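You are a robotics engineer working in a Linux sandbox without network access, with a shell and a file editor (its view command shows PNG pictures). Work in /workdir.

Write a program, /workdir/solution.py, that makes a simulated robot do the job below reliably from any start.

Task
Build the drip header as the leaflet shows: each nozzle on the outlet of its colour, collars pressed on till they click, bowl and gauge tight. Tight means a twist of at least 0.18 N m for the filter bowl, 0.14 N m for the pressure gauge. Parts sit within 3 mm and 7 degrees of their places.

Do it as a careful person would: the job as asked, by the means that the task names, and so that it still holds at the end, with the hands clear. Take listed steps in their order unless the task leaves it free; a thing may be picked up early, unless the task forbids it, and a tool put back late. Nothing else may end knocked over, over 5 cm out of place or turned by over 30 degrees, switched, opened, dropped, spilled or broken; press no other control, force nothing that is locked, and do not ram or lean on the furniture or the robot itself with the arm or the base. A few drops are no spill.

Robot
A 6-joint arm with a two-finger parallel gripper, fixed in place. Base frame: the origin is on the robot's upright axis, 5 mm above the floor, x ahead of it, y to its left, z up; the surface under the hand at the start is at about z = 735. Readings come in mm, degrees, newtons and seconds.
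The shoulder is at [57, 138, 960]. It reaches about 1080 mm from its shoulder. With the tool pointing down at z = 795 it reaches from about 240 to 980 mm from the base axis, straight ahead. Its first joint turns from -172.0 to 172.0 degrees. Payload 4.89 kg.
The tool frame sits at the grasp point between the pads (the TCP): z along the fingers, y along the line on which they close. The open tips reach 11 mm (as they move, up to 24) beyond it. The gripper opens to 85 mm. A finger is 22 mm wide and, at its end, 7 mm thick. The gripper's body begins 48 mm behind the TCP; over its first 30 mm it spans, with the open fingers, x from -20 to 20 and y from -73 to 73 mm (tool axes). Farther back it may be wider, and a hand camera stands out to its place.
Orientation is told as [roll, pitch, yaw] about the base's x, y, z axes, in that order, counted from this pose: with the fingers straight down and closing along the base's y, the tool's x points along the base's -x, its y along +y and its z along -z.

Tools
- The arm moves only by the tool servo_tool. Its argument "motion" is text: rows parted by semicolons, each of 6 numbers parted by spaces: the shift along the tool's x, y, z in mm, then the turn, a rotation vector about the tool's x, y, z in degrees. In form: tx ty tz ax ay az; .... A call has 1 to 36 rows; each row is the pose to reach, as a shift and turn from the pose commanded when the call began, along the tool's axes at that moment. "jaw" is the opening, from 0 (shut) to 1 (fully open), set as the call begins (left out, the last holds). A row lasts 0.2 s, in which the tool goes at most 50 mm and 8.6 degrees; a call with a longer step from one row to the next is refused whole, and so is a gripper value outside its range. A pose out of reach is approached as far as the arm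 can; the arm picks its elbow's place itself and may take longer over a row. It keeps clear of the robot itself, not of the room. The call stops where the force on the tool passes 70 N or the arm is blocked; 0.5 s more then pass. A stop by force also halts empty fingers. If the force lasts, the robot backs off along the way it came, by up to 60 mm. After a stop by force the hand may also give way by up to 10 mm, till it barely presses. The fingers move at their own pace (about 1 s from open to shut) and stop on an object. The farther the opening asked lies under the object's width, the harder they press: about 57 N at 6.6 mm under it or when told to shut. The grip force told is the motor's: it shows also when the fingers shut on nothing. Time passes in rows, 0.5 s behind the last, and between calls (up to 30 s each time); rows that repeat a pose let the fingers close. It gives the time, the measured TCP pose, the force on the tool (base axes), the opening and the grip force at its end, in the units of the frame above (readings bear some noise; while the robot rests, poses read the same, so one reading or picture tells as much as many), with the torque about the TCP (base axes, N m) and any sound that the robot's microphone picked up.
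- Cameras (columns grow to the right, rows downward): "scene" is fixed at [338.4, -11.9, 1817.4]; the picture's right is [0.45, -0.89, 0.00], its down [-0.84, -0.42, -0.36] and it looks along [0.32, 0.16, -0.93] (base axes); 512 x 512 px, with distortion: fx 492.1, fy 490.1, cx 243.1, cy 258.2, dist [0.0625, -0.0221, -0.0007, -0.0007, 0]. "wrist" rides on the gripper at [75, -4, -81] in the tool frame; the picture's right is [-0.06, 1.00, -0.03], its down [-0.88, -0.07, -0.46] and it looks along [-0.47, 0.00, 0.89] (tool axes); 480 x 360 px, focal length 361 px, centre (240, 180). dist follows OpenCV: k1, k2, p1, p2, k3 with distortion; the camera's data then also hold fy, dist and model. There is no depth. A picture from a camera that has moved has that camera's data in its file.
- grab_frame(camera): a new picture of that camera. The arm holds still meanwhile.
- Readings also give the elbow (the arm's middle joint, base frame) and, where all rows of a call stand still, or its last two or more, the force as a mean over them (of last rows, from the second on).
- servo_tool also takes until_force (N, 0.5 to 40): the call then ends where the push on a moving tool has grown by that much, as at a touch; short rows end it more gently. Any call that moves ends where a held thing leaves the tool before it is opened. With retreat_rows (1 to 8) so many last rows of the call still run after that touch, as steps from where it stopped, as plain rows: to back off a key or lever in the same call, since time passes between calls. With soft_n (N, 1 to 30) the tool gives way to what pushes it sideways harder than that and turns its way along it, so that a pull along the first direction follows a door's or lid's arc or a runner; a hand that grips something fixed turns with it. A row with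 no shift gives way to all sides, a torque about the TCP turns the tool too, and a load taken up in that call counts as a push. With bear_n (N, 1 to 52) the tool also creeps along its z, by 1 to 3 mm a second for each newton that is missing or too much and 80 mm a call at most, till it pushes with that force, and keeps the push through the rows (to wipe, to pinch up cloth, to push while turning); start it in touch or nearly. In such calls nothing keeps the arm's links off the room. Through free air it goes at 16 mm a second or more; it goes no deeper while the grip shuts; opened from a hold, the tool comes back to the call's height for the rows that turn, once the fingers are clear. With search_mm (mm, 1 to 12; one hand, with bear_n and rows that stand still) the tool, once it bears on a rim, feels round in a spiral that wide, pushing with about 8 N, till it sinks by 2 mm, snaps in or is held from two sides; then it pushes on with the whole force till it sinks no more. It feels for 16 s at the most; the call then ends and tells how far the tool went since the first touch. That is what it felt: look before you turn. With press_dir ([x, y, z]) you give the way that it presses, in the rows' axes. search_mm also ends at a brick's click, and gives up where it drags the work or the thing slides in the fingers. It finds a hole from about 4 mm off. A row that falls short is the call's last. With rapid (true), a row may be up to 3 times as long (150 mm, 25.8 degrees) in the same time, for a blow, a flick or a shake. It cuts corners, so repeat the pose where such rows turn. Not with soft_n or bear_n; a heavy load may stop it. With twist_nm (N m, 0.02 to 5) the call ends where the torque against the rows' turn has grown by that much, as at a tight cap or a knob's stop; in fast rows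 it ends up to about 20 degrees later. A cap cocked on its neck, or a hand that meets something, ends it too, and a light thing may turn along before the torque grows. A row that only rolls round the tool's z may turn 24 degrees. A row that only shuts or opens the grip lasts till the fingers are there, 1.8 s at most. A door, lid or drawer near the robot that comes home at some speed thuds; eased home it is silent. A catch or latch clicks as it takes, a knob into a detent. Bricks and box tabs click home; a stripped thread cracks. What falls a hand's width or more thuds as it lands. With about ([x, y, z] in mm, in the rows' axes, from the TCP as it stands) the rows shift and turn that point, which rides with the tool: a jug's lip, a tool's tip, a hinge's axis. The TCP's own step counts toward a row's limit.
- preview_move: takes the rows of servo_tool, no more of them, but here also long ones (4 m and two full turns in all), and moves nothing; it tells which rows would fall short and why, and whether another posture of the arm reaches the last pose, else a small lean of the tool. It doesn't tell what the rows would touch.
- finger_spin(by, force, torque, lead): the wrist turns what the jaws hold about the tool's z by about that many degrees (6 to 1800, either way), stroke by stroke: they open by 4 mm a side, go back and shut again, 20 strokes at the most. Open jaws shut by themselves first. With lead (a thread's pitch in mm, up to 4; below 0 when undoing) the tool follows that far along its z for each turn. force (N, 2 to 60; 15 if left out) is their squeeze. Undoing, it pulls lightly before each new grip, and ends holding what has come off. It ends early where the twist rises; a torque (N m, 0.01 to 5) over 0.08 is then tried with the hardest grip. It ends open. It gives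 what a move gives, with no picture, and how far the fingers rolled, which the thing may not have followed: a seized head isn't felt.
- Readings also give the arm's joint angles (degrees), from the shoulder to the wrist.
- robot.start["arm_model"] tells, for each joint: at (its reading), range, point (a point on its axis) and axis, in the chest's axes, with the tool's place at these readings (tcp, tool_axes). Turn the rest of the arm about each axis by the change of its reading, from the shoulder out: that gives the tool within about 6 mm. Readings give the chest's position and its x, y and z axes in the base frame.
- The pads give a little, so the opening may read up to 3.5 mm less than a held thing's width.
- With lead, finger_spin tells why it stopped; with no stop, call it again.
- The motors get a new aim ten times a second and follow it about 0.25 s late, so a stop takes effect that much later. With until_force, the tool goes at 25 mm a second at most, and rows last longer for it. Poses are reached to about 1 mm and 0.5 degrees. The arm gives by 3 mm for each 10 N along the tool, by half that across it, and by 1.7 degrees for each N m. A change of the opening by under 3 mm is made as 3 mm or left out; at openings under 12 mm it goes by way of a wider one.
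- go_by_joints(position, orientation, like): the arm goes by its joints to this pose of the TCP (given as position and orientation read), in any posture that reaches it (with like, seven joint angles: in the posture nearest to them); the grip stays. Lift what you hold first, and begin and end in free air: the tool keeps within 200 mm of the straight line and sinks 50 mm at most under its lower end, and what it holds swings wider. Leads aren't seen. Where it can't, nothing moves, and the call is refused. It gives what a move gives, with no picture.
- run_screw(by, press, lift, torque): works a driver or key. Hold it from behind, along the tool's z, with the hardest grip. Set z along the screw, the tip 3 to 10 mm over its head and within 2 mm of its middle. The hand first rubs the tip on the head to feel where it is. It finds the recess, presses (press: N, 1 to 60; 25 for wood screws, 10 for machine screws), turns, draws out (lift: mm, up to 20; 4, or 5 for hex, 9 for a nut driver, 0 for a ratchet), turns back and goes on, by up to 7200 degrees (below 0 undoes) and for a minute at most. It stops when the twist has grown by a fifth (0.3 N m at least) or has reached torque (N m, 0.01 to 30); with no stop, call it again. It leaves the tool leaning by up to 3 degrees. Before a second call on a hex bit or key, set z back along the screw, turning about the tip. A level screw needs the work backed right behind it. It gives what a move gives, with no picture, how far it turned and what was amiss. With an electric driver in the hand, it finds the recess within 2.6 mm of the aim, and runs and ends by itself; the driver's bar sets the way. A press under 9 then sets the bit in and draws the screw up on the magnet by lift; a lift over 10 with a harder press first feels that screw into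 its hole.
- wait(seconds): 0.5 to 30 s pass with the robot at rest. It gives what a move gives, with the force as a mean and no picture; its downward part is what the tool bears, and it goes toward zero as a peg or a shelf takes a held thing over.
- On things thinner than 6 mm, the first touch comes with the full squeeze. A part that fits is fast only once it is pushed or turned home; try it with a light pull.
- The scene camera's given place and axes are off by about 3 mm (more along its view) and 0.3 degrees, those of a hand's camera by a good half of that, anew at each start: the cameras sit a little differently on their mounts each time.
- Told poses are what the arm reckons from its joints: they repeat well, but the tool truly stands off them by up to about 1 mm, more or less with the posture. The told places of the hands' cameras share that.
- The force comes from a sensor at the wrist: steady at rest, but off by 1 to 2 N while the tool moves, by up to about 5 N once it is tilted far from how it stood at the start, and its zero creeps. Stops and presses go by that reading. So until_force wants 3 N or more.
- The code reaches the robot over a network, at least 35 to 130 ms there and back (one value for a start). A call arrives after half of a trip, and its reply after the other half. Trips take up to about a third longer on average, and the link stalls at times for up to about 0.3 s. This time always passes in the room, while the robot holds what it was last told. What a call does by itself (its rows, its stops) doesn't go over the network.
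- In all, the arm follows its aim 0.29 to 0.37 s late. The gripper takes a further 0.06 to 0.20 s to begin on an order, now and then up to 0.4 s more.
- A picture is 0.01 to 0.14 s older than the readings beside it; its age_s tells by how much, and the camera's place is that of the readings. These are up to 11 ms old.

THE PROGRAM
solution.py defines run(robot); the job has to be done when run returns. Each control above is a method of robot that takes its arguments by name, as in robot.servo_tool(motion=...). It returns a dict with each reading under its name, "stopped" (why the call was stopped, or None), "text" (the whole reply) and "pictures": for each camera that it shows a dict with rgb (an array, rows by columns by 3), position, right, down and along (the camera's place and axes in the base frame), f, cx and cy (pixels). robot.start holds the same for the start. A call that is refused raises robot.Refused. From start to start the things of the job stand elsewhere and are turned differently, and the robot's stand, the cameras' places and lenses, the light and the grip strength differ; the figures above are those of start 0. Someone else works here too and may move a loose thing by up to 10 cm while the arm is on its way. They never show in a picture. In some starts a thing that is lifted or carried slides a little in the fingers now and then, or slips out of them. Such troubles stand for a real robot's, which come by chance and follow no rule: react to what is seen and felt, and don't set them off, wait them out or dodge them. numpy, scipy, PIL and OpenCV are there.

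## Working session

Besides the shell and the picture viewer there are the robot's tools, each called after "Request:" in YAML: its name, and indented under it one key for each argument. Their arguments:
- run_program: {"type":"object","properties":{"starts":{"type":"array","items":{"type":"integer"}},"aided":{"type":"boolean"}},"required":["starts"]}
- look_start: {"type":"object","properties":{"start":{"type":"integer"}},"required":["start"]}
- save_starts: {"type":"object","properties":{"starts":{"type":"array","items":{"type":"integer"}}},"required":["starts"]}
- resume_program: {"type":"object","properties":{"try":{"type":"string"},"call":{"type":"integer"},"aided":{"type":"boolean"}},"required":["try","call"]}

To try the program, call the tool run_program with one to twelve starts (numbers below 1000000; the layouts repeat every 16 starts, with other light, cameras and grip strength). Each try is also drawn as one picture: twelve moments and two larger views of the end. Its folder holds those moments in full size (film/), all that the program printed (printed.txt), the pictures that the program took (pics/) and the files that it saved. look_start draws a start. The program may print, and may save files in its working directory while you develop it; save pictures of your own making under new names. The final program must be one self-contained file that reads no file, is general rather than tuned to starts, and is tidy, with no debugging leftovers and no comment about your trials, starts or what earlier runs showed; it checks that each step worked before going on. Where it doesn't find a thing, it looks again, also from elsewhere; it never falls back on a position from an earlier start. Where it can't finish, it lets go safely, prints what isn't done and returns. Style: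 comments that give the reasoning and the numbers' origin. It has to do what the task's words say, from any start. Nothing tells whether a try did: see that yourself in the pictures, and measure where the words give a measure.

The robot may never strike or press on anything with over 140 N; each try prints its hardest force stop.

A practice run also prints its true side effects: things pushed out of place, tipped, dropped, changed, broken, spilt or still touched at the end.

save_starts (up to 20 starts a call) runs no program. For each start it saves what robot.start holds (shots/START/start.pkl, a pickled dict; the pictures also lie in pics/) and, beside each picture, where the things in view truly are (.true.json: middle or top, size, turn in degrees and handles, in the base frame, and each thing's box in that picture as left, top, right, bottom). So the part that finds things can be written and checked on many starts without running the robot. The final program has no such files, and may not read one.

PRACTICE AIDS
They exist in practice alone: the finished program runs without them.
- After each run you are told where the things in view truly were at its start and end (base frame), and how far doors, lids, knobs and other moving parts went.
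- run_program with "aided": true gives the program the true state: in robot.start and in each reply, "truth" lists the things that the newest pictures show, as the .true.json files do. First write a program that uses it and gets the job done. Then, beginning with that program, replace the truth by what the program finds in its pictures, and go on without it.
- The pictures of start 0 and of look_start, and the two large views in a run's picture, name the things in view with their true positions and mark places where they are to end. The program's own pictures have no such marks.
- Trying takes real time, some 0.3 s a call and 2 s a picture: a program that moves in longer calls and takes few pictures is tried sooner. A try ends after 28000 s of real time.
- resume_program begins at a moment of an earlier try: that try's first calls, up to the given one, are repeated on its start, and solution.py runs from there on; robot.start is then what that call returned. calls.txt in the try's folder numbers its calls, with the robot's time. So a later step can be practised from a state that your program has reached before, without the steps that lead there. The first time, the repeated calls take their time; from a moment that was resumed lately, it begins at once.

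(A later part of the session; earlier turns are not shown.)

View /workdir/v/a.png

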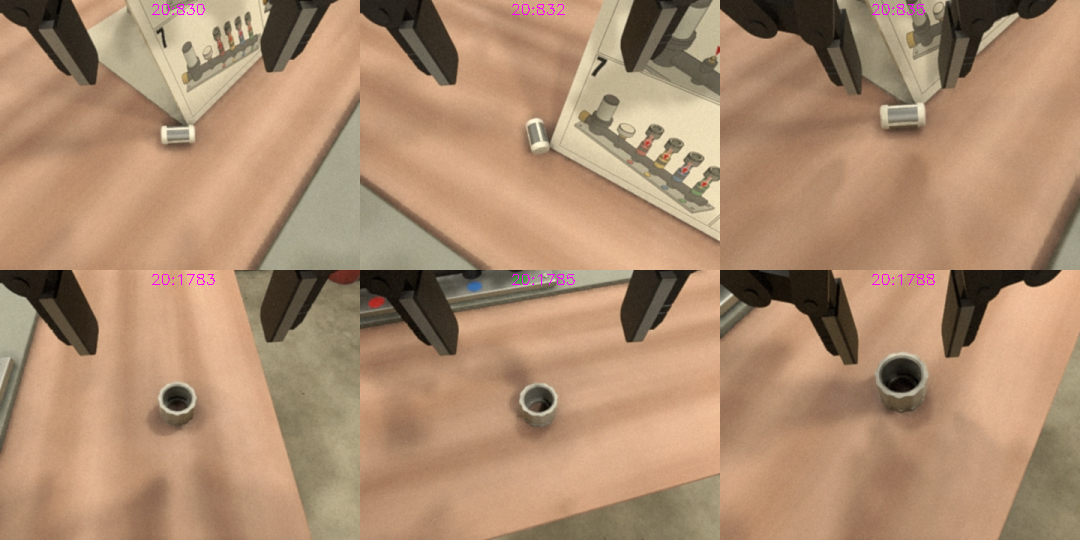

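```bash
cd /workdir && pkill -f ds.py; ps aux | grep python | head; wc -l src/*.py; cat build.sh; cat src/a_head.py src/b_shapes.py
```

```text
agent    13018  0.0  0.0   4320  2636 ?        S    14:09   0:00 grep python
   164 src/a_head.py
   274 src/b_shapes.py
   269 src/c_vision.py
   147 src/d_world.py
   231 src/e_find.py
   186 src/f_arm.py
   204 src/g_plan.py
   160 src/h_scout.py
   176 src/i_handle.py
   295 src/j_job.py
  2106 total
# build.sh [dev]: sol.py = clean program; solution.py = sol.py (+ recorder with "dev")
cd /workdir; cat src/[a-z]_*.py > sol.py
if [ "$1" = dev ]; then cat sol.py t_log.py > solution.py; elif [ "$1" = final ]; then cp sol.py solution.py; fi
import functools
import itertools
import math
import re
from collections import Counter, namedtuple

import cv2
import numpy as np
from scipy.spatial.transform import Rotation

EX, EY, EZ = np.eye(3)


class Trouble(Exception):
    """A step did not work out; the message says what was seen or felt."""


# --------------------------------------------------------------------------
# Geometry
# --------------------------------------------------------------------------

def unit(v):
    return np.asarray(v, float) / (np.linalg.norm(v) + 1e-12)


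def turn(axis, degrees):
    """Rotation matrix about an axis."""
    return cv2.Rodrigues(unit(axis) * math.radians(degrees))[0]


def turn_vector(degrees):
    """Rotation matrix of a rotation vector."""
    return cv2.Rodrigues(np.radians(np.asarray(degrees, float)))[0]


def cross(a, b):
    """np.cross for two plain vectors, without its overhead."""
    return np.array([a[1] * b[2] - a[2] * b[1], a[2] * b[0] - a[0] * b[2], a[0] * b[1] - a[1] * b[0]])


def angle(a, b):
    return math.degrees(math.acos(np.clip(unit(a) @ unit(b), -1, 1)))


def heading(degrees):
    """Level unit vector."""
    return np.array([math.cos(math.radians(degrees)), math.sin(math.radians(degrees)), 0.0])


def bearing(v):
    return math.degrees(math.atan2(v[1], v[0]))


def frame_about(z, x_hint=EX):
    """Right-handed frame with the given z and an x as near to the hint as can be."""
    z = unit(z)
    if abs(z @ unit(x_hint)) > 0.999:
        x_hint = EY if abs(z[1]) < 0.9 else EX
    y = unit(cross(z, x_hint))
    return np.column_stack([cross(y, z), y, z])


def swing(a, b):
    """The least rotation that takes direction a to direction b."""
    axis = cross(a, b)
    return turn(axis if np.linalg.norm(axis) > 1e-9 else frame_about(a)[:, 0], angle(a, b))


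class Pose:
    """A place p and a rotation R; `a * b` chains two poses, `a(points)` maps points."""

    def __init__(self, p=(0, 0, 0), R=np.eye(3)):
        self.p, self.R = np.array(p, float), np.array(R, float)

    def __call__(self, points):
        return np.asarray(points, float) @ self.R.T + self.p

    def __mul__(self, other):
        return Pose(self(other.p), self.R @ other.R)

    def inverse(self):
        return Pose(-self.R.T @ self.p, self.R.T)

    def local(self, points):
        return (np.asarray(points, float) - self.p) @ self.R

    def shifted(self, by):
        return Pose(self.p + by, self.R)

    def rotation_to(self, other):
        """Rotation vector in degrees, in this pose's axes."""
        return Rotation.from_matrix(self.R.T @ other.R).as_rotvec(degrees=True)

    def toward(self, other, share):
        return Pose(self.p + share * (other.p - self.p), self.R @ turn_vector(share * self.rotation_to(other)))

    @property
    def axis(self):
        return self.R[:, 2]


FINGERS_DOWN = np.diag([-1.0, 1.0, -1.0])


def told_pose(reply):
    turned = Rotation.from_euler("xyz", reply["orientation"], degrees=True).as_matrix()
    return Pose(reply["position"], turned @ FINGERS_DOWN)


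class Kinematics:
    """Closed-form inverse kinematics in the elbow-up posture that the arm starts in.

    Shoulder, elbow and first wrist joint are parallel, so the arm is a two-link
    chain in a vertical plane. The lengths are measured on robot.start["arm_model"].
    """

    TOOL_AT_ZERO = np.array([[-1.0, 0, 0], [0, 0, 1], [0, 1, 0]])  # tool axes with all joints at 0

    def __init__(self, start):
        model, joints = start["arm_model"], [0, 1, 3, 4, 5, 6]
        point, axis = np.array(model["point"])[joints], np.array(model["axis"])[joints]
        self.limits = np.array(model["range"])[joints]
        self.foot = point[0] + start["chest position"]
        tool_z = np.array(model["tool_axes"][2])
        self.upper = np.linalg.norm(cross(point[2] - point[1], axis[1]))
        self.fore = np.linalg.norm(cross(point[3] - point[2], axis[1]))
        self.side = (point[4] - point[0]) @ axis[1]
        self.wrist = abs((point[5] - point[4]) @ axis[4])
        self.hand = (np.array(model["tcp"]) - point[4]) @ tool_z

    def solve(self, pose, margin=4.0):
        """Six joint angles and the arm's joint centres, or None out of reach."""
        centre = pose.p - self.hand * pose.axis
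        x, y, z = centre - self.foot
        if math.hypot(x, y) < self.side + 60:
            return None
        q1 = math.atan2(y, x) - math.asin(self.side / math.hypot(x, y))
        ahead, left = np.array([math.cos(q1), math.sin(q1), 0]), np.array([-math.sin(q1), math.cos(q1), 0])
        M = np.array([ahead, left, EZ]) @ pose.R @ self.TOOL_AT_ZERO.T
        q5 = math.acos(max(-1.0, min(1.0, M[1, 1])))
        pitch, q6 = math.atan2(-M[0, 1], -M[2, 1]), math.atan2(-M[1, 0], M[1, 2])
        u = x * ahead[0] + y * ahead[1] - self.wrist * math.cos(pitch)
        v = z + self.wrist * math.sin(pitch)
        cos_elbow = (u * u + v * v - self.upper ** 2 - self.fore ** 2) / (2 * self.upper * self.fore)
        if abs(cos_elbow) > 1:
            return None
        q3 = math.acos(cos_elbow)
        q2 = math.atan2(u, v) - math.atan2(self.fore * math.sin(q3), self.upper + self.fore * cos_elbow)
        q = np.degrees([q1, q2, q3, q2 + q3 - pitch, q5, q6])
        # A nearly straight elbow or wrist is singular: small tool steps need large joint steps there.
        if (q < self.limits[:, 0] + margin).any() or (q > self.limits[:, 1] - margin).any() \
                or q[2] < 4 * margin or not 5 * margin < q[4] < 180 - 5 * margin:
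            return None
        elbow = self.foot + self.upper * (math.sin(q2) * ahead + math.cos(q2) * EZ)
        first = self.foot + u * ahead + v * EZ
        return q, np.array([elbow, first, first + self.side * left, centre])

    def forward(self, q):
        q1, q2, q3, q4, q5, q6 = q
        plane, pitch = turn(EZ, q1), turn(EY, q2 + q3 - q4)
        centre = turn(EY, q2)[:, 2] * self.upper + turn(EY, q2 + q3)[:, 2] * self.fore \
            + self.side * EY + self.wrist * pitch[:, 0]
        R = plane @ pitch @ turn(EX, -q5) @ turn(EY, q6) @ self.TOOL_AT_ZERO
        return Pose(self.foot + plane @ centre + self.hand * R[:, 2], R)


# --------------------------------------------------------------------------
# Shapes
#
# All sizes are in mm for a header that is 410 mm long, read off rectified
# close-up pictures. A kit is a few percent larger or smaller as a whole; that
# one scale is measured on the header.
# --------------------------------------------------------------------------

class Shape:
    """A body of revolution about z.

    `profile` runs from the underside out, up the wall and in over the top. Each
    row is (radius, height, shows as an edge, material of the stretch that follows).
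    `walls` are the straight stretches to grip it by, as (radius, from, to). `rests` are
    the tilts of the axis at which it can lie: on a face of its convex hull, or astride
    the board's rim. A reversible body is the same at both ends.
    """

    CELL = 0.25  # mm per cell of the cross-section that rays are tested against

    def __init__(self, profile, walls=(), rests=(), reversible=False):
        self.profile, self.walls, self.rests, self.reversible = profile, walls, rests, reversible
        rz = np.array([row[:2] for row in profile], float)
        self.radius, self.low, self.height = rz[:, 0].max(), rz[:, 1].min(), rz[:, 1].max()
        self.middle = (self.low + self.height) / 2
        self.span = math.hypot(self.radius, self.height - self.middle)
        self.rings = np.array([(r * math.cos(a), r * math.sin(a), z) for r, z in rz
                               for a in np.linspace(0, 2 * math.pi, 24, endpoint=False)])
        cells = np.round((rz - [0, self.low]) / self.CELL).astype(np.int32) + [0, 2]
        section = np.zeros(tuple(cells.max(0)[::-1] + 3), np.uint8)
        cv2.fillPoly(section, [cells.astype(np.int32)], 1)
        self.girth = (section * np.arange(section.shape[1])).max(1) * self.CELL
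        self.section = cv2.erode(section, np.ones((5, 5), np.uint8)) > 0  # a point doesn't hide itself
        self.skin, self.skin_normal, self.skin_material = self._sample_skin(3.0)
        self.skin_pale = np.isin(self.skin_material, ("white", "grey"))
        self._outlines = {}

    def _stretches(self):
        for (r0, z0, _, material), (r1, z1, _, _) in zip(self.profile, self.profile[1:]):
            yield r0, z0, r1, z1, material, math.hypot(r1 - r0, z1 - z0)

    def _sample_skin(self, spacing):
        points, normals, materials = [], [], []
        for r0, z0, r1, z1, material, length in self._stretches():
            count = max(1, round(length / spacing))
            for share in (np.arange(count) + 0.5) / count:
                r, z = r0 + share * (r1 - r0), z0 + share * (z1 - z0)
                for a in np.linspace(0, 2 * math.pi, max(3, round(2 * math.pi * r / spacing)), endpoint=False):
                    points.append((r * math.cos(a), r * math.sin(a), z))
                    normals.append(np.array([(z1 - z0) * math.cos(a), (z1 - z0) * math.sin(a), r0 - r1]) / length)
                    materials.append(material)
        return np.array(points), np.array(normals), np.array(materials)

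    def depth(self, points):
        """How far points lie inside the outer wall."""
        z = points[:, 2]
        row = np.clip(((z - self.low) / self.CELL + 2.5).astype(int), 0, len(self.girth) - 1)
        return np.minimum(self.girth[row] - np.hypot(points[:, 0], points[:, 1]), np.minimum(z - self.low, self.height - z))

    def hides(self, points, eye, steps=40):
        """Which of the points are hidden from the eye by this body (all in its own frame)."""
        way = eye - points
        way /= np.linalg.norm(way, axis=1, keepdims=True)
        to_middle = self.middle * EZ - points
        nearest = (to_middle * way).sum(1)
        half = np.sqrt(np.maximum(self.span ** 2 - (to_middle ** 2).sum(1) + nearest ** 2, 0))
        near = np.flatnonzero((half > 0) & (nearest + half > 0))
        first, last = np.maximum(nearest - half, 0)[near], (nearest + half)[near]
        along = first[:, None] + (last - first)[:, None] * np.linspace(0, 1, steps)
        ray = points[near, None] + along[..., None] * way[near, None]
        rows = np.clip(((ray[..., 2] - self.low) / self.CELL + 2.5).astype(int), 0, self.section.shape[0] - 1)
        cols = np.minimum((np.hypot(ray[..., 0], ray[..., 1]) / self.CELL + 0.5).astype(int), self.section.shape[1] - 1)
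        hidden = np.zeros(len(points), bool)
        hidden[near] = self.section[rows, cols].any(1)
        return hidden

    def outline(self, polar, distance):
        """What an eye in the x-z plane sees: edge points, their tangents, and the indices of skin points."""
        key = round(polar / 3), round(math.log(distance) * 8)
        if key not in self._outlines:
            polar, distance = math.radians(key[0] * 3), math.exp(key[1] / 8)
            eye = np.array([distance * math.sin(polar) + 1e-6, 0, self.middle + distance * math.cos(polar)])
            points, tangents = self._edges(eye)
            seen = ~self.hides(points, eye, 150)
            to_eye = eye - self.skin
            facing = (to_eye * self.skin_normal).sum(1) / np.linalg.norm(to_eye, axis=1) > 0.35
            skin = np.flatnonzero(facing & (self.skin_material != ""))
            skin = skin[~self.hides(self.skin[skin], eye, 100)]
            self._outlines[key] = points[seen], tangents[seen], skin
        return self._outlines[key]

    def _edges(self, eye, spacing=2.0):
        points, tangents = [], []
        for r, z, shows, _ in self.profile:
            if shows:
                for a in np.linspace(0, 2 * math.pi, round(2 * math.pi * r / spacing), endpoint=False):
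                    points.append((r * math.cos(a), r * math.sin(a), z))
                    tangents.append((-math.sin(a), math.cos(a), 0))
        for r0, z0, r1, z1, _, length in self._stretches():
            if z1 - z0 < 2:  # flat, or the wall of a bore: no silhouette
                continue
            count = max(1, round(length / spacing))
            for share in (np.arange(count) + 0.5) / count:
                r, z = r0 + share * (r1 - r0), z0 + share * (z1 - z0)
                c = (r + (r1 - r0) / (z1 - z0) * (eye[2] - z)) / eye[0]  # where the sight line grazes the cone
                for s in (-1, 1) if abs(c) < 1 else ():
                    s *= math.sqrt(1 - c * c)
                    points.append((r * c, r * s, z))
                    tangents.append(np.array([(r1 - r0) * c, (r1 - r0) * s, z1 - z0]) / length)
        return np.array(points, float).reshape(-1, 3), np.array(tangents, float).reshape(-1, 3)


class Body:
    """A shape somewhere: its underside's centre is at pose.p."""

    def __init__(self, shape, pose, scale):
        self.shape, self.pose, self.scale = shape, pose, scale

    def at(self, height):
        """The point on the axis at this nominal height."""
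        return self.pose.p + self.pose.axis * height * self.scale

    @property
    def centre(self):
        return self.at(self.shape.middle)

    @property
    def kind(self):
        return KIND_OF[self.shape]

    @property
    def span(self):
        return self.shape.span * self.scale

    @property
    def tilt(self):
        return angle(self.pose.axis, EZ)

    def placed(self, pose):
        return Body(self.shape, pose, self.scale)

    def moved(self, by):
        return self.placed(by * self.pose)

    def reversed(self):
        return self.placed(Pose(self.at(self.shape.height), self.pose.R @ turn(EY, 180)))

    def points(self):
        return self.pose(np.vstack([self.shape.skin, self.shape.rings]) * self.scale)

    def rims(self):
        return self.pose(self.shape.rings * self.scale)

    def overlaps(self, other):
        """Whether the two would take up the same room by more than the fits' error."""
        if np.linalg.norm(self.centre - other.centre) > self.span + other.span:
            return False
        return any(a.shape.depth(a.pose.local([*b.points(), b.centre]) / a.scale).max() > 3
                   for a, b in ((self, other), (other, self)))

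    def hides(self, points, eye):
        return self.shape.hides(self.pose.local(points) / self.scale, self.pose.local(eye) / self.scale)

    def outline(self, eye):
        """Edge points, their tangents, skin points that show their own colour, and their materials."""
        shape, to_eye = self.shape, eye - self.centre
        facing = Pose(self.pose.p, frame_about(self.pose.axis, to_eye))
        edge, tangent, skin = shape.outline(angle(to_eye, self.pose.axis), np.linalg.norm(to_eye) / self.scale)
        # Pale surfaces take on the colour of the table unless they face upward.
        skin = skin[~shape.skin_pale[skin] | (shape.skin_normal[skin] @ facing.R[2] > 0.3)]
        return facing(edge * self.scale), tangent @ facing.R.T, facing(shape.skin[skin] * self.scale), shape.skin_material[skin]


def nozzle_shape(colour):
    return Shape([(0, 12, 0, ""), (8.8, 12, 0, ""), (8.8, 0, 1, colour), (12.4, 0, 1, colour), (12.5, 10.3, 1, colour),
                  (9, 11, 0, colour), (8.9, 30.2, 1, colour), (7, 32, 0, colour), (4, 32, 0, colour),
                  (4, 35, 0, colour), (5, 35, 0, colour), (4.3, 41, 0, colour), (5, 41, 0, colour),
                  (3.3, 47.8, 1, ""), (0, 48, 0, "")],
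                 walls=[(8.9, 11, 30), (12.5, 0, 10)], rests=(0, 100))


RIM_TILT = 20  # of a collar that stands half on the board
COLOURS = ("red", "yellow", "blue", "green")  # the outlets' order from the inlet, as on the leaflet

SHAPES = {
    "cartridge": Shape([(6.4, 0.8, 1, ""), (7.4, 0, 0, "orange"), (13, 0.5, 1, "orange"), (13, 59.5, 1, "orange"),
                        (7.4, 60, 0, ""), (6.4, 59.2, 1, ""), (6.4, 0.8, 0, "")],
                       walls=[(13, 1, 59)], rests=(0, 90), reversible=True),
    "bowl": Shape([(0, 75, 0, ""), (18, 75, 0, ""), (18, 18, 0, ""), (22.5, 18, 0, "black"), (22.5, 0, 1, "black"),
                   (27.1, 0, 1, "black"), (27.2, 17.8, 1, "black"), (20.1, 18, 0, ""),
                   (20.2, 77.7, 1, "black"), (18.3, 80, 0, "black"), (0, 80, 0, "")],
                  walls=[(20.1, 19, 78), (27.2, 0, 18)], rests=(0, 90, 97, 104, 180)),
    "gauge": Shape([(0, 9, 0, ""), (5, 9, 0, ""), (5, 0, 0, "brass"), (10.5, 0, 1, "brass"), (10.5, 12, 0, ""),
                    (21, 12.3, 1, ""), (21, 27.5, 0, ""), (19.3, 29.2, 1, "white"), (0, 29.2, 0, "")],
                   walls=[(20.8, 12, 28)], rests=(0, 52, 90, 180)),
    "strainer": Shape([(0, 0, 0, "white"), (8.3, 1.3, 1, "white"), (8.2, 4.9, 1, ""), (8.2, 25.1, 1, "white"),
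                       (8.3, 28.7, 1, "white"), (0, 30, 0, "")],
                      walls=[(8.25, 1, 29)], rests=(0, 90), reversible=True),
    "collar": Shape([(9.4, 21, 0, ""), (13.2, 21, 0, ""), (13.2, 0, 1, "grey"), (16.6, 0.4, 1, "grey"),
                     (16.5, 24.8, 1, "grey"), (9.4, 25, 1, "black"), (9.4, 21, 0, "")],
                    walls=[(16.8, 1, 24)], rests=(0, RIM_TILT, 90, 180)),
    **{colour + " nozzle": nozzle_shape(colour) for colour in COLOURS},
}
KIT = {kind: 4 if kind in ("strainer", "collar") else 1 for kind in SHAPES}
KIND_OF = {shape: kind for kind, shape in SHAPES.items()}

# The header, in its own frame: x from the inlet to the outlets, y away from the coloured dots,
# z = 0 on the board.
FILTER_X, GAUGE_X = -147.0, -74.7
OUTLET_X = dict(zip(COLOURS, (-11.5, 45.8, 103.1, 160.4)))
PLATE_TOP, DOT_Y = 10.2, -27.0
OUTLET_TOP, FILTER_TOP, SPIGOT_TOP, BOSS_TOP, STUD_TOP = 65.5, 59.0, 84.5, 51.4, 60.5

HEADER_PIECES = {
    "filter head": (Pose((FILTER_X, 0, 0)), Shape([
        (0, 40, 0, ""), (22, 40, 0, "black"), (22, FILTER_TOP, 1, "black"), (5.7, FILTER_TOP, 0, "black"),
        (5.7, SPIGOT_TOP - 1, 1, ""), (0, SPIGOT_TOP, 0, "")])),
    "gauge boss": (Pose((GAUGE_X, 0, 0)), Shape([
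        (0, 40, 0, ""), (9.8, 40, 0, "black"), (9.8, BOSS_TOP, 1, "black"), (4.7, BOSS_TOP, 0, "brass"),
        (4.7, STUD_TOP - 0.5, 0, "brass"), (0, STUD_TOP, 0, "")])),
    "pipe": (Pose((0, 0, 27.2), turn(EY, 90)), Shape([
        (0, -184, 0, ""), (12.8, -184, 0, "black"), (12.8, 196, 0, ""), (0, 196, 0, "")])),
    **{colour + " outlet": (Pose((x, 0, 0)), Shape([
        (0, 41.9, 0, ""), (12.8, 41.9, 1, colour), (12.6, 56.7, 1, "black"),
        (12.4, OUTLET_TOP, 1, "black"), (8.8, OUTLET_TOP, 1, ""), (8.8, 44, 0, ""), (0, 44, 0, "")]))
       for colour, x in OUTLET_X.items()},
    **{colour + " dot": (Pose((x, DOT_Y, 0)), Shape([(8.9, PLATE_TOP, 1, colour), (0, PLATE_TOP, 0, "")]))
       for colour, x in OUTLET_X.items()},
}


def header_bodies(pose, scale):
    return {name: Body(shape, pose * Pose(offset.p * scale, offset.R), scale)
            for name, (offset, shape) in HEADER_PIECES.items()}


# --------------------------------------------------------------------------
# The hand's shape
# --------------------------------------------------------------------------

FULL_GAP = 85.0


def tip_reach(gap):
    """How far the fingertips lie beyond the TCP: they swing on 57.5 mm links, 11 mm open and 24 mm shut."""
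    return math.sqrt(57.5 ** 2 - (min(gap, FULL_GAP) / 2 - 5.7) ** 2) - 33.0


def hand_boxes(gap, padded=False):
    """The hand as boxes (low corner, high corner) in the tool frame; the first four are the fingers' ends.

    Fingers may pass close to things; padding keeps the bulkier and less well known rest farther off.
    """
    y, tip = gap / 2, tip_reach(gap)
    fingers = [((-11, y, tip - 18), (11, y + 7.5, tip)),
               ((-11, y, tip - 36), (11, y + 12, tip - 18)),
               ((-14, y + 2, tip - 45), (14, y + 24, tip - 36)),
               ((-20, y - 8, -62), (20, y + 34, tip - 43))]
    boxes = [box for (x0, y0, z0), (x1, y1, z1) in fingers
             for box in (((x0, y0, z0), (x1, y1, z1)), ((x0, -y1, z0), (x1, -y0, z1)))]
    boxes += [((-20, -30, -62), (20, 30, -48)),     # palm
              ((-20, -73, -95), (20, 73, -58)),     # knuckles
              ((-42, -42, -200), (42, 42, -80)),    # motor housing and sensor
              ((-62, -22, -140), (-30, 22, -92)),   # connector box
              ((30, -20, -118), (100, 20, -68))]    # camera and its bracket
    padding = np.array([0] * 4 + [2] * 4 + [5] * 5) * padded
    return np.array(boxes, float) + padding[:, None, None] * [[-1], [1]]


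def box_corners(boxes):
    pick = np.array(list(itertools.product((0, 1), repeat=3)))
    return boxes[:, pick, np.arange(3)]
```

```bash
cd /workdir && cat src/c_vision.py src/d_world.py
```

```text
# --------------------------------------------------------------------------
# Pictures, and fitting shapes to their edges
# --------------------------------------------------------------------------

def camera_pose(picture):
    axes = np.column_stack([picture["right"], picture["down"], picture["along"]])
    return Pose(picture["position"], Rotation.from_matrix(axes).as_matrix())


def ramp(x, zero, one):
    return np.clip((x - zero) / (one - zero), 0, 1)


# Hue, its tolerance (degrees) and least saturation, once the grey board is made neutral.
TINTS = {"red": (2, 13, 0.40), "orange": (23, 9, 0.55), "yellow": (42, 10, 0.45), "brass": (38, 16, 0.45),
         "green": (122, 38, 0.20), "blue": (221, 22, 0.28)}

Palette = namedtuple("Palette", "board wood")  # their RGB values in this light


def guess_palette(rgb):
    """Board and wood, taken to be the cooler and the warmer group among a picture's lit pixels."""
    pixels = rgb[::4, ::4].reshape(-1, 3) + 1
    pixels = pixels[pixels.max(1) >= 0.6 * np.median(pixels.max(1))]
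    warmth = np.log(pixels[:, 0] / pixels[:, 2])
    split = np.percentile(warmth, [8, 92]).mean()
    return Palette(np.median(pixels[warmth <= split], 0), np.median(pixels[warmth >= split], 0))


def hsv(rgb):
    return cv2.split(cv2.cvtColor(np.array(rgb, np.float32, ndmin=3), cv2.COLOR_RGB2HSV))


class View:
    """A wrist picture with its camera's place."""

    def __init__(self, picture, mount, gap, correction=Pose(), palette=None):
        self.told = camera_pose(picture)
        self.camera = self.told * correction
        self.f = picture["f"]
        self.middle = np.array([picture["cx"], picture["cy"]]) - 0.5  # array index of the optical axis
        self.rgb = cv2.GaussianBlur(picture["rgb"].astype(np.float32), (0, 0), 0.7)
        self.palette = palette or guess_palette(self.rgb)
        self.free = np.zeros(self.rgb.shape[:2], np.uint8)  # 1 where the fingers aren't in the way
        self.free[2:-2, 2:-2] = 1
        for corners in box_corners(hand_boxes(gap)[:8]):
            # Only near the palm do the links reach in between the pads.
            corners[:, 1] += np.sign(corners[:, 1].sum()) * 10 * ((np.abs(corners[:, 1]) < gap / 2) & (corners[:, 2] > -50))
            seen = (mount * correction).local(corners)
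            seen[:, 2] = np.maximum(seen[:, 2], 5)
            hull = cv2.convexHull(np.round(self.f * seen[:, :2] / seen[:, 2:] + self.middle).astype(np.int32))
            cv2.fillConvexPoly(self.free, hull, 0)
            cv2.polylines(self.free, [hull], True, 0, 9)
        self.maps = {}

    @property
    def eye(self):
        return self.camera.p

    def project(self, points, camera=None):
        seen = (camera or self.camera).local(points)
        return self.f * seen[..., :2] / np.maximum(seen[..., 2:], 1.0) + self.middle

    def on_level(self, pixels, z):
        """Where the sight lines of these pixels meet a level plane."""
        flat = (np.asarray(pixels, float) - self.middle) / self.f
        way = np.concatenate([flat, np.ones(flat.shape[:-1] + (1,))], -1) @ self.camera.R.T
        return self.eye + way * (z - self.eye[2]) / np.minimum(way[..., 2:], -1e-3)

    def read(self, image, pixels):
        """Nearest-pixel values; beyond the picture, those of its border."""
        cols = np.clip((pixels[..., 0] + 0.5).astype(int), 0, image.shape[1] - 1)
        rows = np.clip((pixels[..., 1] + 0.5).astype(int), 0, image.shape[0] - 1)
        return image[rows, cols]

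    def shows(self, points):
        return self.read(self.free, self.project(points)) > 0

    def normals(self, points, tangents):
        """Pixels of edge points and the edge's normal there."""
        pixels = self.project(points)
        along = self.project(points + 0.1 * tangents) - pixels
        along /= np.linalg.norm(along, axis=1, keepdims=True) + 1e-9
        return pixels, along[:, ::-1] * [1, -1]

    def material(self, name):
        """How much each pixel looks like this material, from 0 to 1."""
        if name not in self.maps:
            hue, saturation, value = hsv(self.rgb / self.palette.board)
            if name in TINTS:
                middle, tolerance, least = TINTS[name]
                off = np.abs((hue - middle + 180) % 360 - 180)
                match = ramp(off, 1.4 * tolerance, 0.7 * tolerance) * ramp(saturation, least - 0.06, least + 0.06)
            else:
                match = ramp(saturation, 0.3, 0.18) * {"white": ramp(value, 0.8, 1.2), "grey": 1,
                                                       "black": ramp(value, 0.85, 0.6)}[name]
            # The wood may be nearly grey or nearly yellow, but its grain stays within 0.06 on the colour wheel.
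            wood_hue, wood_saturation, _ = hsv(self.palette.wood / self.palette.board)
            x, y = cv2.polarToCart(saturation, hue - wood_hue, angleInDegrees=True)
            self.maps[name] = match * ramp(np.hypot(x - wood_saturation, y), 0.06, 0.13) * self.free
        return self.maps[name]

    def clutter(self, blur):
        """Density of edges that run in several directions: high on parts, low on grain and straight rims."""
        if ("clutter", blur) not in self.maps:
            strength = cv2.GaussianBlur(np.linalg.norm(self.edges(0), axis=2), (0, 0), blur)
            self.maps["clutter", blur] = strength - np.linalg.norm(cv2.GaussianBlur(self.edges(0), (0, 0), blur), axis=2)
        return self.maps["clutter", blur]

    def edges(self, blur):
        """Edge direction (as a doubled angle) times a strength that saturates at 1.

        Saturation makes a faint grey-on-grey rim count as much as a bright one, while soft
        shadows (some 3 grey levels per pixel) and the picture's grain count for little.
        """
        if ("edges", blur) not in self.maps:
            if blur:
                field = cv2.GaussianBlur(self.edges(0), (0, 0), blur)
            else:
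                gx, gy = (cv2.Sobel(self.rgb, cv2.CV_32F, *order, scale=1 / 8) for order in ((1, 0), (0, 1)))
                xx, xy, yy = (gx * gx).mean(2), (gx * gy).mean(2), (gy * gy).mean(2)
                faint = 3.0 ** 2 + 7 * np.median(xx + yy)
                field = np.dstack([xx - yy, 2 * xy]) * (self.free / (xx + yy + faint))[..., None]
            self.maps["edges", blur] = field
        return self.maps["edges", blur]

    def snap(self, pixels, normals, reach):
        """Offset along each normal to the strongest edge within reach (pixels), and that edge's weight."""
        steps = np.arange(-math.ceil(reach) - 1, math.ceil(reach) + 1.1, 0.5)
        sideways = normals[:, None, ::-1] * [1, -1]
        line = pixels[:, None] + steps[:, None] * normals[:, None]
        strip = sum(cv2.remap(self.rgb, (line + k * sideways).astype(np.float32), None, cv2.INTER_LINEAR,
                              borderMode=cv2.BORDER_REPLICATE) for k in (-1, 0, 1)) / 3
        slope = np.sqrt(((strip[:, 2:] - strip[:, :-2]) ** 2).mean(2))
        left, mid, right, steps = slope[:, :-2], slope[:, 1:-1], slope[:, 2:], steps[2:-2]
        merit = ((mid >= left) & (mid > right)) * np.sqrt(mid) * np.exp(-(steps / reach) ** 2)
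        pick = np.arange(len(pixels)), merit.argmax(1)
        bend = np.minimum(left[pick] - 2 * mid[pick] + right[pick], -1e-6)
        offset = steps[pick[1]] + np.clip(0.25 * (left[pick] - right[pick]) / bend, -0.25, 0.25)
        return offset, (merit[pick] > 0) * mid[pick] ** 2 / (mid[pick] ** 2 + 6.0 ** 2)


def in_sight(view, points, body, others):
    """Which of the body's points are neither out of the picture nor behind another body."""
    keep = view.shows(points)
    way = unit(view.eye - body.centre)
    for other in others:
        aside = np.linalg.norm(cross(other.centre - body.centre, way))
        if other is not body and keep.any() and aside < 1.3 * (body.span + other.span):
            keep[keep] = ~other.hides(points[keep], view.eye)
    return keep


def visible_edges(view, body, others=()):
    points, tangents = body.outline(view.eye)[:2]
    keep = in_sight(view, points, body, others)
    return points[keep], tangents[keep]


def fit_edges(model, start, spread, views, reaches, others=()):
    """Adjusts parameters until the model's edges lie on the pictures' edges.

    model(parameters) gives (bodies, cameras): the bodies to fit and a camera pose for each
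    view. `spread` is how far each parameter may be expected from `start`; `reaches` lists
    the search width in mm for each round.
    """
    start, spread = np.array(start, float), np.array(spread, float)
    x = np.zeros(len(start))  # in units of the spread
    for reach in reaches:
        bodies, cameras = model(start + x * spread)
        nudged = [model(start + (x + 1e-3 * step) * spread) for step in np.eye(len(x))]
        rows, misses, weights, widths = [], [], [], []
        for i, (view, camera) in enumerate(zip(views, cameras)):
            view.camera = camera
            for j, body in enumerate(bodies):
                points, tangents = visible_edges(view, body, [*bodies, *others])
                if len(points) < 4:
                    continue
                pixels, normals = view.normals(points, tangents)
                width = max(1.5, reach * view.f / np.linalg.norm(body.centre - view.eye))
                miss, weight = view.snap(pixels, normals, width)
                own = body.pose.local(points) / body.scale
                rows.append(np.column_stack([
                    ((view.project(moved[j].pose(own * moved[j].scale), eyes[i]) - pixels) * normals).sum(1) / 1e-3
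                    for moved, eyes in nudged]))
                misses.append(miss)
                weights.append(weight)
                widths.append(np.full(len(miss), 0.35 * width))
        if not rows:
            break
        J, miss, weight, width = np.vstack(rows), *map(np.concatenate, (misses, weights, widths))
        step = np.zeros(len(x))
        for loosen in (3.0, 1.5, 1.0):  # Cauchy weights, so that wrong edges fade out
            w = weight / (1 + ((miss - J @ step) / (loosen * width)) ** 2)
            step = np.linalg.solve(J.T @ (w[:, None] * J) + np.eye(len(x)), J.T @ (w * miss) - x)
        x += step
    result = start + x * spread
    for view, camera in zip(views, model(result)[1]):
        view.camera = camera
    return result


def fit_body(body, views, reaches=(3, 2, 1.2, 0.8), shift=6.0, lean=10.0, others=()):
    """The body moved and tilted onto its edges.

    `shift` (mm) and `lean` (degrees) say how sure the guess is, as one number or one for each of the body's axes.
    """
    centre, R = body.centre, body.pose.R

    def model(x):
        turned = R @ turn_vector((x[3], x[4], 0))
        pose = Pose(centre + R @ x[:3] - turned[:, 2] * body.shape.middle * body.scale, turned)
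        return [body.placed(pose)], [view.camera for view in views]

    spread = [*np.broadcast_to(shift, 3), *np.broadcast_to(lean, 2)]
    return model(fit_edges(model, np.zeros(5), spread, views, reaches, others))[0][0]


def fit_slide(bodies, pivot, views, reaches, others=()):
    """The level shift and turn about a pivot that bring bodies at rest onto their edges."""

    def motion(x):
        return Pose(pivot + [x[0], x[1], 0], turn(EZ, x[2])) * Pose(-pivot)

    def model(x):
        return [body.moved(motion(x)) for body in bodies], [view.camera for view in views]

    return motion(fit_edges(model, np.zeros(3), (3, 3, 2), views, reaches, others))


def doubled(normals):
    return np.column_stack([normals[:, 0] ** 2 - normals[:, 1] ** 2, 2 * normals[:, 0] * normals[:, 1]])


def edge_matches(bodies, view, others=()):
    """For each point of the bodies' outline: its match with the picture's edges (1 is perfect, 0 chance), its direction."""
    points, tangents = map(np.vstack, zip(*(visible_edges(view, body, [*bodies, *others]) for body in bodies)))
    pixels, normals = view.normals(points, tangents)
    return (view.read(view.edges(0), pixels) * doubled(normals)).sum(1), doubled(normals)


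def edge_agreement(bodies, views, others=()):
    """Mean match of the bodies' outline with the pictures' edges, and its length.

    A few parallel lines fit half of any outline, so the stretches that run across the
    best matching direction are averaged apart, and both groups have to match.
    """
    total, count = np.zeros(2), np.zeros(2)
    for view in views:
        match, direction = edge_matches(bodies, view, others)
        across = (direction @ (match @ direction) < 0).astype(int)
        total += np.bincount(across, match, 2)
        count += np.bincount(across, minlength=2)
    return math.sqrt(np.maximum(total / (count + 5), 0).prod()), count.sum() / len(views)


def colour_agreement(body, views, others=()):
    """How well the body's materials show; the worst one counts, unless hardly any of it is in sight."""
    matches = {}
    for view in views:
        skin, material = body.outline(view.eye)[2:]
        keep = in_sight(view, skin, body, others)
        for name in set(material[keep]):
            pixels = view.project(skin[keep & (material == name)])
            matches.setdefault(name, []).extend(view.read(view.material(name), pixels))
    total = sum(map(len, matches.values()))
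    return min((np.mean(match) for match in matches.values() if len(match) > 0.08 * total), default=0.0)


# --------------------------------------------------------------------------
# What the arm has to keep clear of
# --------------------------------------------------------------------------

BOARD_THICKNESS = 8.5
TABLE_HALF_LENGTH = 600.0  # from the header's middle; a taller bench with jars stands beyond the inlet end
LEAFLET_WIDTH, LEAFLET_HEIGHT, LEAFLET_LEAN = 420.0, 297.0, 27.0  # an A3 sheet on a stand


def lattice(*ranges, step):
    axes = [np.linspace(low, high, int(math.ceil((high - low) / step)) + 1) for low, high in ranges]
    return np.stack(np.meshgrid(*axes), -1).reshape(-1, len(axes))


def box_distances(boxes, points):
    """Signed distance of each point (columns) from each box (rows)."""
    outside = np.maximum(boxes[:, None, 0] - points, points - boxes[:, None, 1])
    return np.linalg.norm(np.maximum(outside, 0), axis=2) + np.minimum(outside.max(2), 0)


class World:
    """The table top, the board, the header, the leaflet and the parts."""

    def __init__(self, header, scale):
        self.frame = header   # where the header was found; board and table lie square with that
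        self.header = header  # where it is now: it stands loose on the board
        self.scale = scale
        self.pieces = header_bodies(header, scale)
        self.board = None     # (least x, least y), (greatest x, greatest y) in the frame
        self.leaflet = None   # pose of the middle of the sheet's lower edge, x along that edge
        self.loose = []       # parts lying about
        self.fitted = []      # parts that have been seen in their places on the header
        self.unchecked = []   # the part that has just been put there

    def move_header(self, pose):
        self.fitted = [body.moved(pose * self.header.inverse()) for body in self.fitted]
        self.header, self.pieces = pose, header_bodies(pose, self.scale)

    def on_header(self, x, z):
        return self.header(np.array([x, 0, z]) * self.scale)

    @property
    def assembly(self):
        return [*self.pieces.values(), *self.fitted]

    @property
    def board_z(self):
        return self.frame.p[2]

    @property
    def parts_top(self):
        """A height that clears any loose part, wherever on the board it may be put."""
        return self.board_z + 8 + max((np.ptp(body.rims()[:, 2]) for body in self.loose), default=0)

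    def over_board(self, points):
        """How far points lie inside the board's rim, seen from above."""
        flat = self.frame.local(points)[..., :2]
        return np.minimum(flat - self.board[0], self.board[1] - flat).min(-1)

    def over_plate(self, points):
        return (np.abs(self.header.local(points)[..., :2] / self.scale - [5, 0]) < [201, 41]).all(-1)

    def floor(self, points):
        """Height of what lies beneath: table, board or the header's plate."""
        return self.board_z + np.where(self.over_plate(points), PLATE_TOP * self.scale,
                                       -BOARD_THICKNESS * (self.over_board(points) < 0))

    def likelihood(self, body):
        """1 for a pose in which the part can rest by itself; less if it floats, sinks in or leans on nothing."""
        rims = body.rims()
        floor = self.floor(rims)
        natural = np.ptp(floor) > 0 or any(abs(body.tilt - tilt) < 6 for tilt in body.shape.rests if tilt != RIM_TILT)
        return (1.0 if natural else 0.7) * (1.0 if abs((rims[:, 2] - floor).min()) < 3 else 0.7)

    def spots(self, step):
        """Places all over the table where a part could rest; at the board's rim, on both levels."""
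        spots = self.frame(lattice((15 - TABLE_HALF_LENGTH, TABLE_HALF_LENGTH - 15), (-290, 330), (0, 0), step=step))
        x, y, _ = self.leaflet.local(spots).T
        under_pipe = self.over_plate(spots) & (np.abs(self.header.local(spots)[:, 1]) < 20 * self.scale)
        spots = spots[((np.abs(x) > LEAFLET_WIDTH / 2) | (y < -4)) & ~under_pipe]
        inside, plate = self.over_board(spots), self.over_plate(spots)
        return np.vstack([spots[plate] + EZ * PLATE_TOP * self.scale, spots[~plate & (inside > -4)],
                          spots[inside < 8] - EZ * BOARD_THICKNESS])

    def furniture(self):
        """Surface points of all that has no Shape."""
        (x0, y0), (x1, y1) = self.board
        rim = [lattice(xs, ys, (0, 0), step=4)
               for xs, ys in (((x0, x1), (y0, y0)), ((x0, x1), (y1, y1)), ((x0, x0), (y0, y1)), ((x1, x1), (y0, y1)))]
        bench = lattice((-TABLE_HALF_LENGTH - 5,) * 2, (-400, 500), (0, 100), step=12)
        jars = lattice((-TABLE_HALF_LENGTH - 35,) * 2, (-400, 500), (100, 380), step=15)
        plate = lattice((-196, 206), (-41, 41), (PLATE_TOP, PLATE_TOP), step=5)
        inlet = lattice((-207, -183), (-17, 17), (12, 44), step=5)
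        filter_foot = lattice((FILTER_X - 22, FILTER_X + 22), (-22, 22), (10, 40), step=7)
        across = -LEAFLET_WIDTH / 2 - 8, LEAFLET_WIDTH / 2 + 8  # 8 mm more, for the error of its place
        sheet = lattice(across, (0, LEAFLET_HEIGHT + 8), (8, 8), step=12) @ turn(EX, 90 - LEAFLET_LEAN).T
        stand = lattice(across, (0, 200), (10, 10), step=12)
        return [self.frame(np.vstack([*rim, bench, jars])), self.leaflet(np.vstack([sheet, stand])),
                self.header(np.vstack([plate, inlet, filter_foot]) * self.scale)]


class Obstacles:
    """Surface points of everything but the named parts, bundled so that far bundles can be skipped."""

    def __init__(self, world, kinematics, without=()):
        self.world, self.kinematics = world, kinematics
        bodies = [body for body in world.loose + world.assembly + world.unchecked if body not in without]
        points = np.vstack(world.furniture() + [body.points() for body in bodies])
        cells = np.floor(points / 36).astype(np.int64) @ [1, 1000, 1000000]
        order = np.argsort(cells)
        self.bundles = np.split(points[order], np.flatnonzero(np.diff(cells[order])) + 1)
        self.centres = np.array([(b.min(0) + b.max(0)) / 2 for b in self.bundles])
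        self.radii = np.array([np.linalg.norm(b - c, axis=1).max() for b, c in zip(self.bundles, self.centres)])

    def points_near(self, point, radius):
        near = np.flatnonzero(np.linalg.norm(self.centres - point, axis=1) < radius + self.radii)
        return np.vstack([np.empty((0, 3))] + [self.bundles[i] for i in near])

    def hand_clearance(self, pose, boxes, enough):
        """Least distance of the boxes from the room; counted only up to `enough`."""
        corners = pose(box_corners(boxes).reshape(-1, 3))
        least = min(enough, (corners[:, 2] - self.world.floor(corners)).min())
        if least < -15:
            return least
        near = np.flatnonzero(np.linalg.norm(self.centres - pose(-70 * EZ), axis=1) < 230)
        close = box_distances(boxes, pose.local(self.centres[near])) - self.radii[near] < least
        if close.any():
            points = np.vstack([self.bundles[i] for i in near[close.any(0)]])
            least = min(least, box_distances(boxes[close.any(1)], pose.local(points)).min())
        return least

    def arm_clearance(self, joints):
        """Least distance of forearm and wrist from the room; their housings fit in 65 mm round the joints."""
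        elbow, first, second, centre = joints
        spine = np.array([elbow + share * (first - elbow) for share in (0.5, 0.7, 0.85, 1)] +
                         [(first + second) / 2, second, (second + centre) / 2, centre])
        apart = np.linalg.norm(spine[:, None] - self.centres, axis=2) - self.radii
        return min(apart.min(), spine[:, 2].min() - self.world.board_z - 10) - 65

    def clearance(self, pose, boxes, enough, margin=4.0):
        """Least distance of the robot from the room, or -inf out of reach."""
        solved = self.kinematics.solve(pose, margin)
        if solved is None:
            return -math.inf
        return self.hand_clearance(pose, boxes, min(enough, self.arm_clearance(solved[1])))
```

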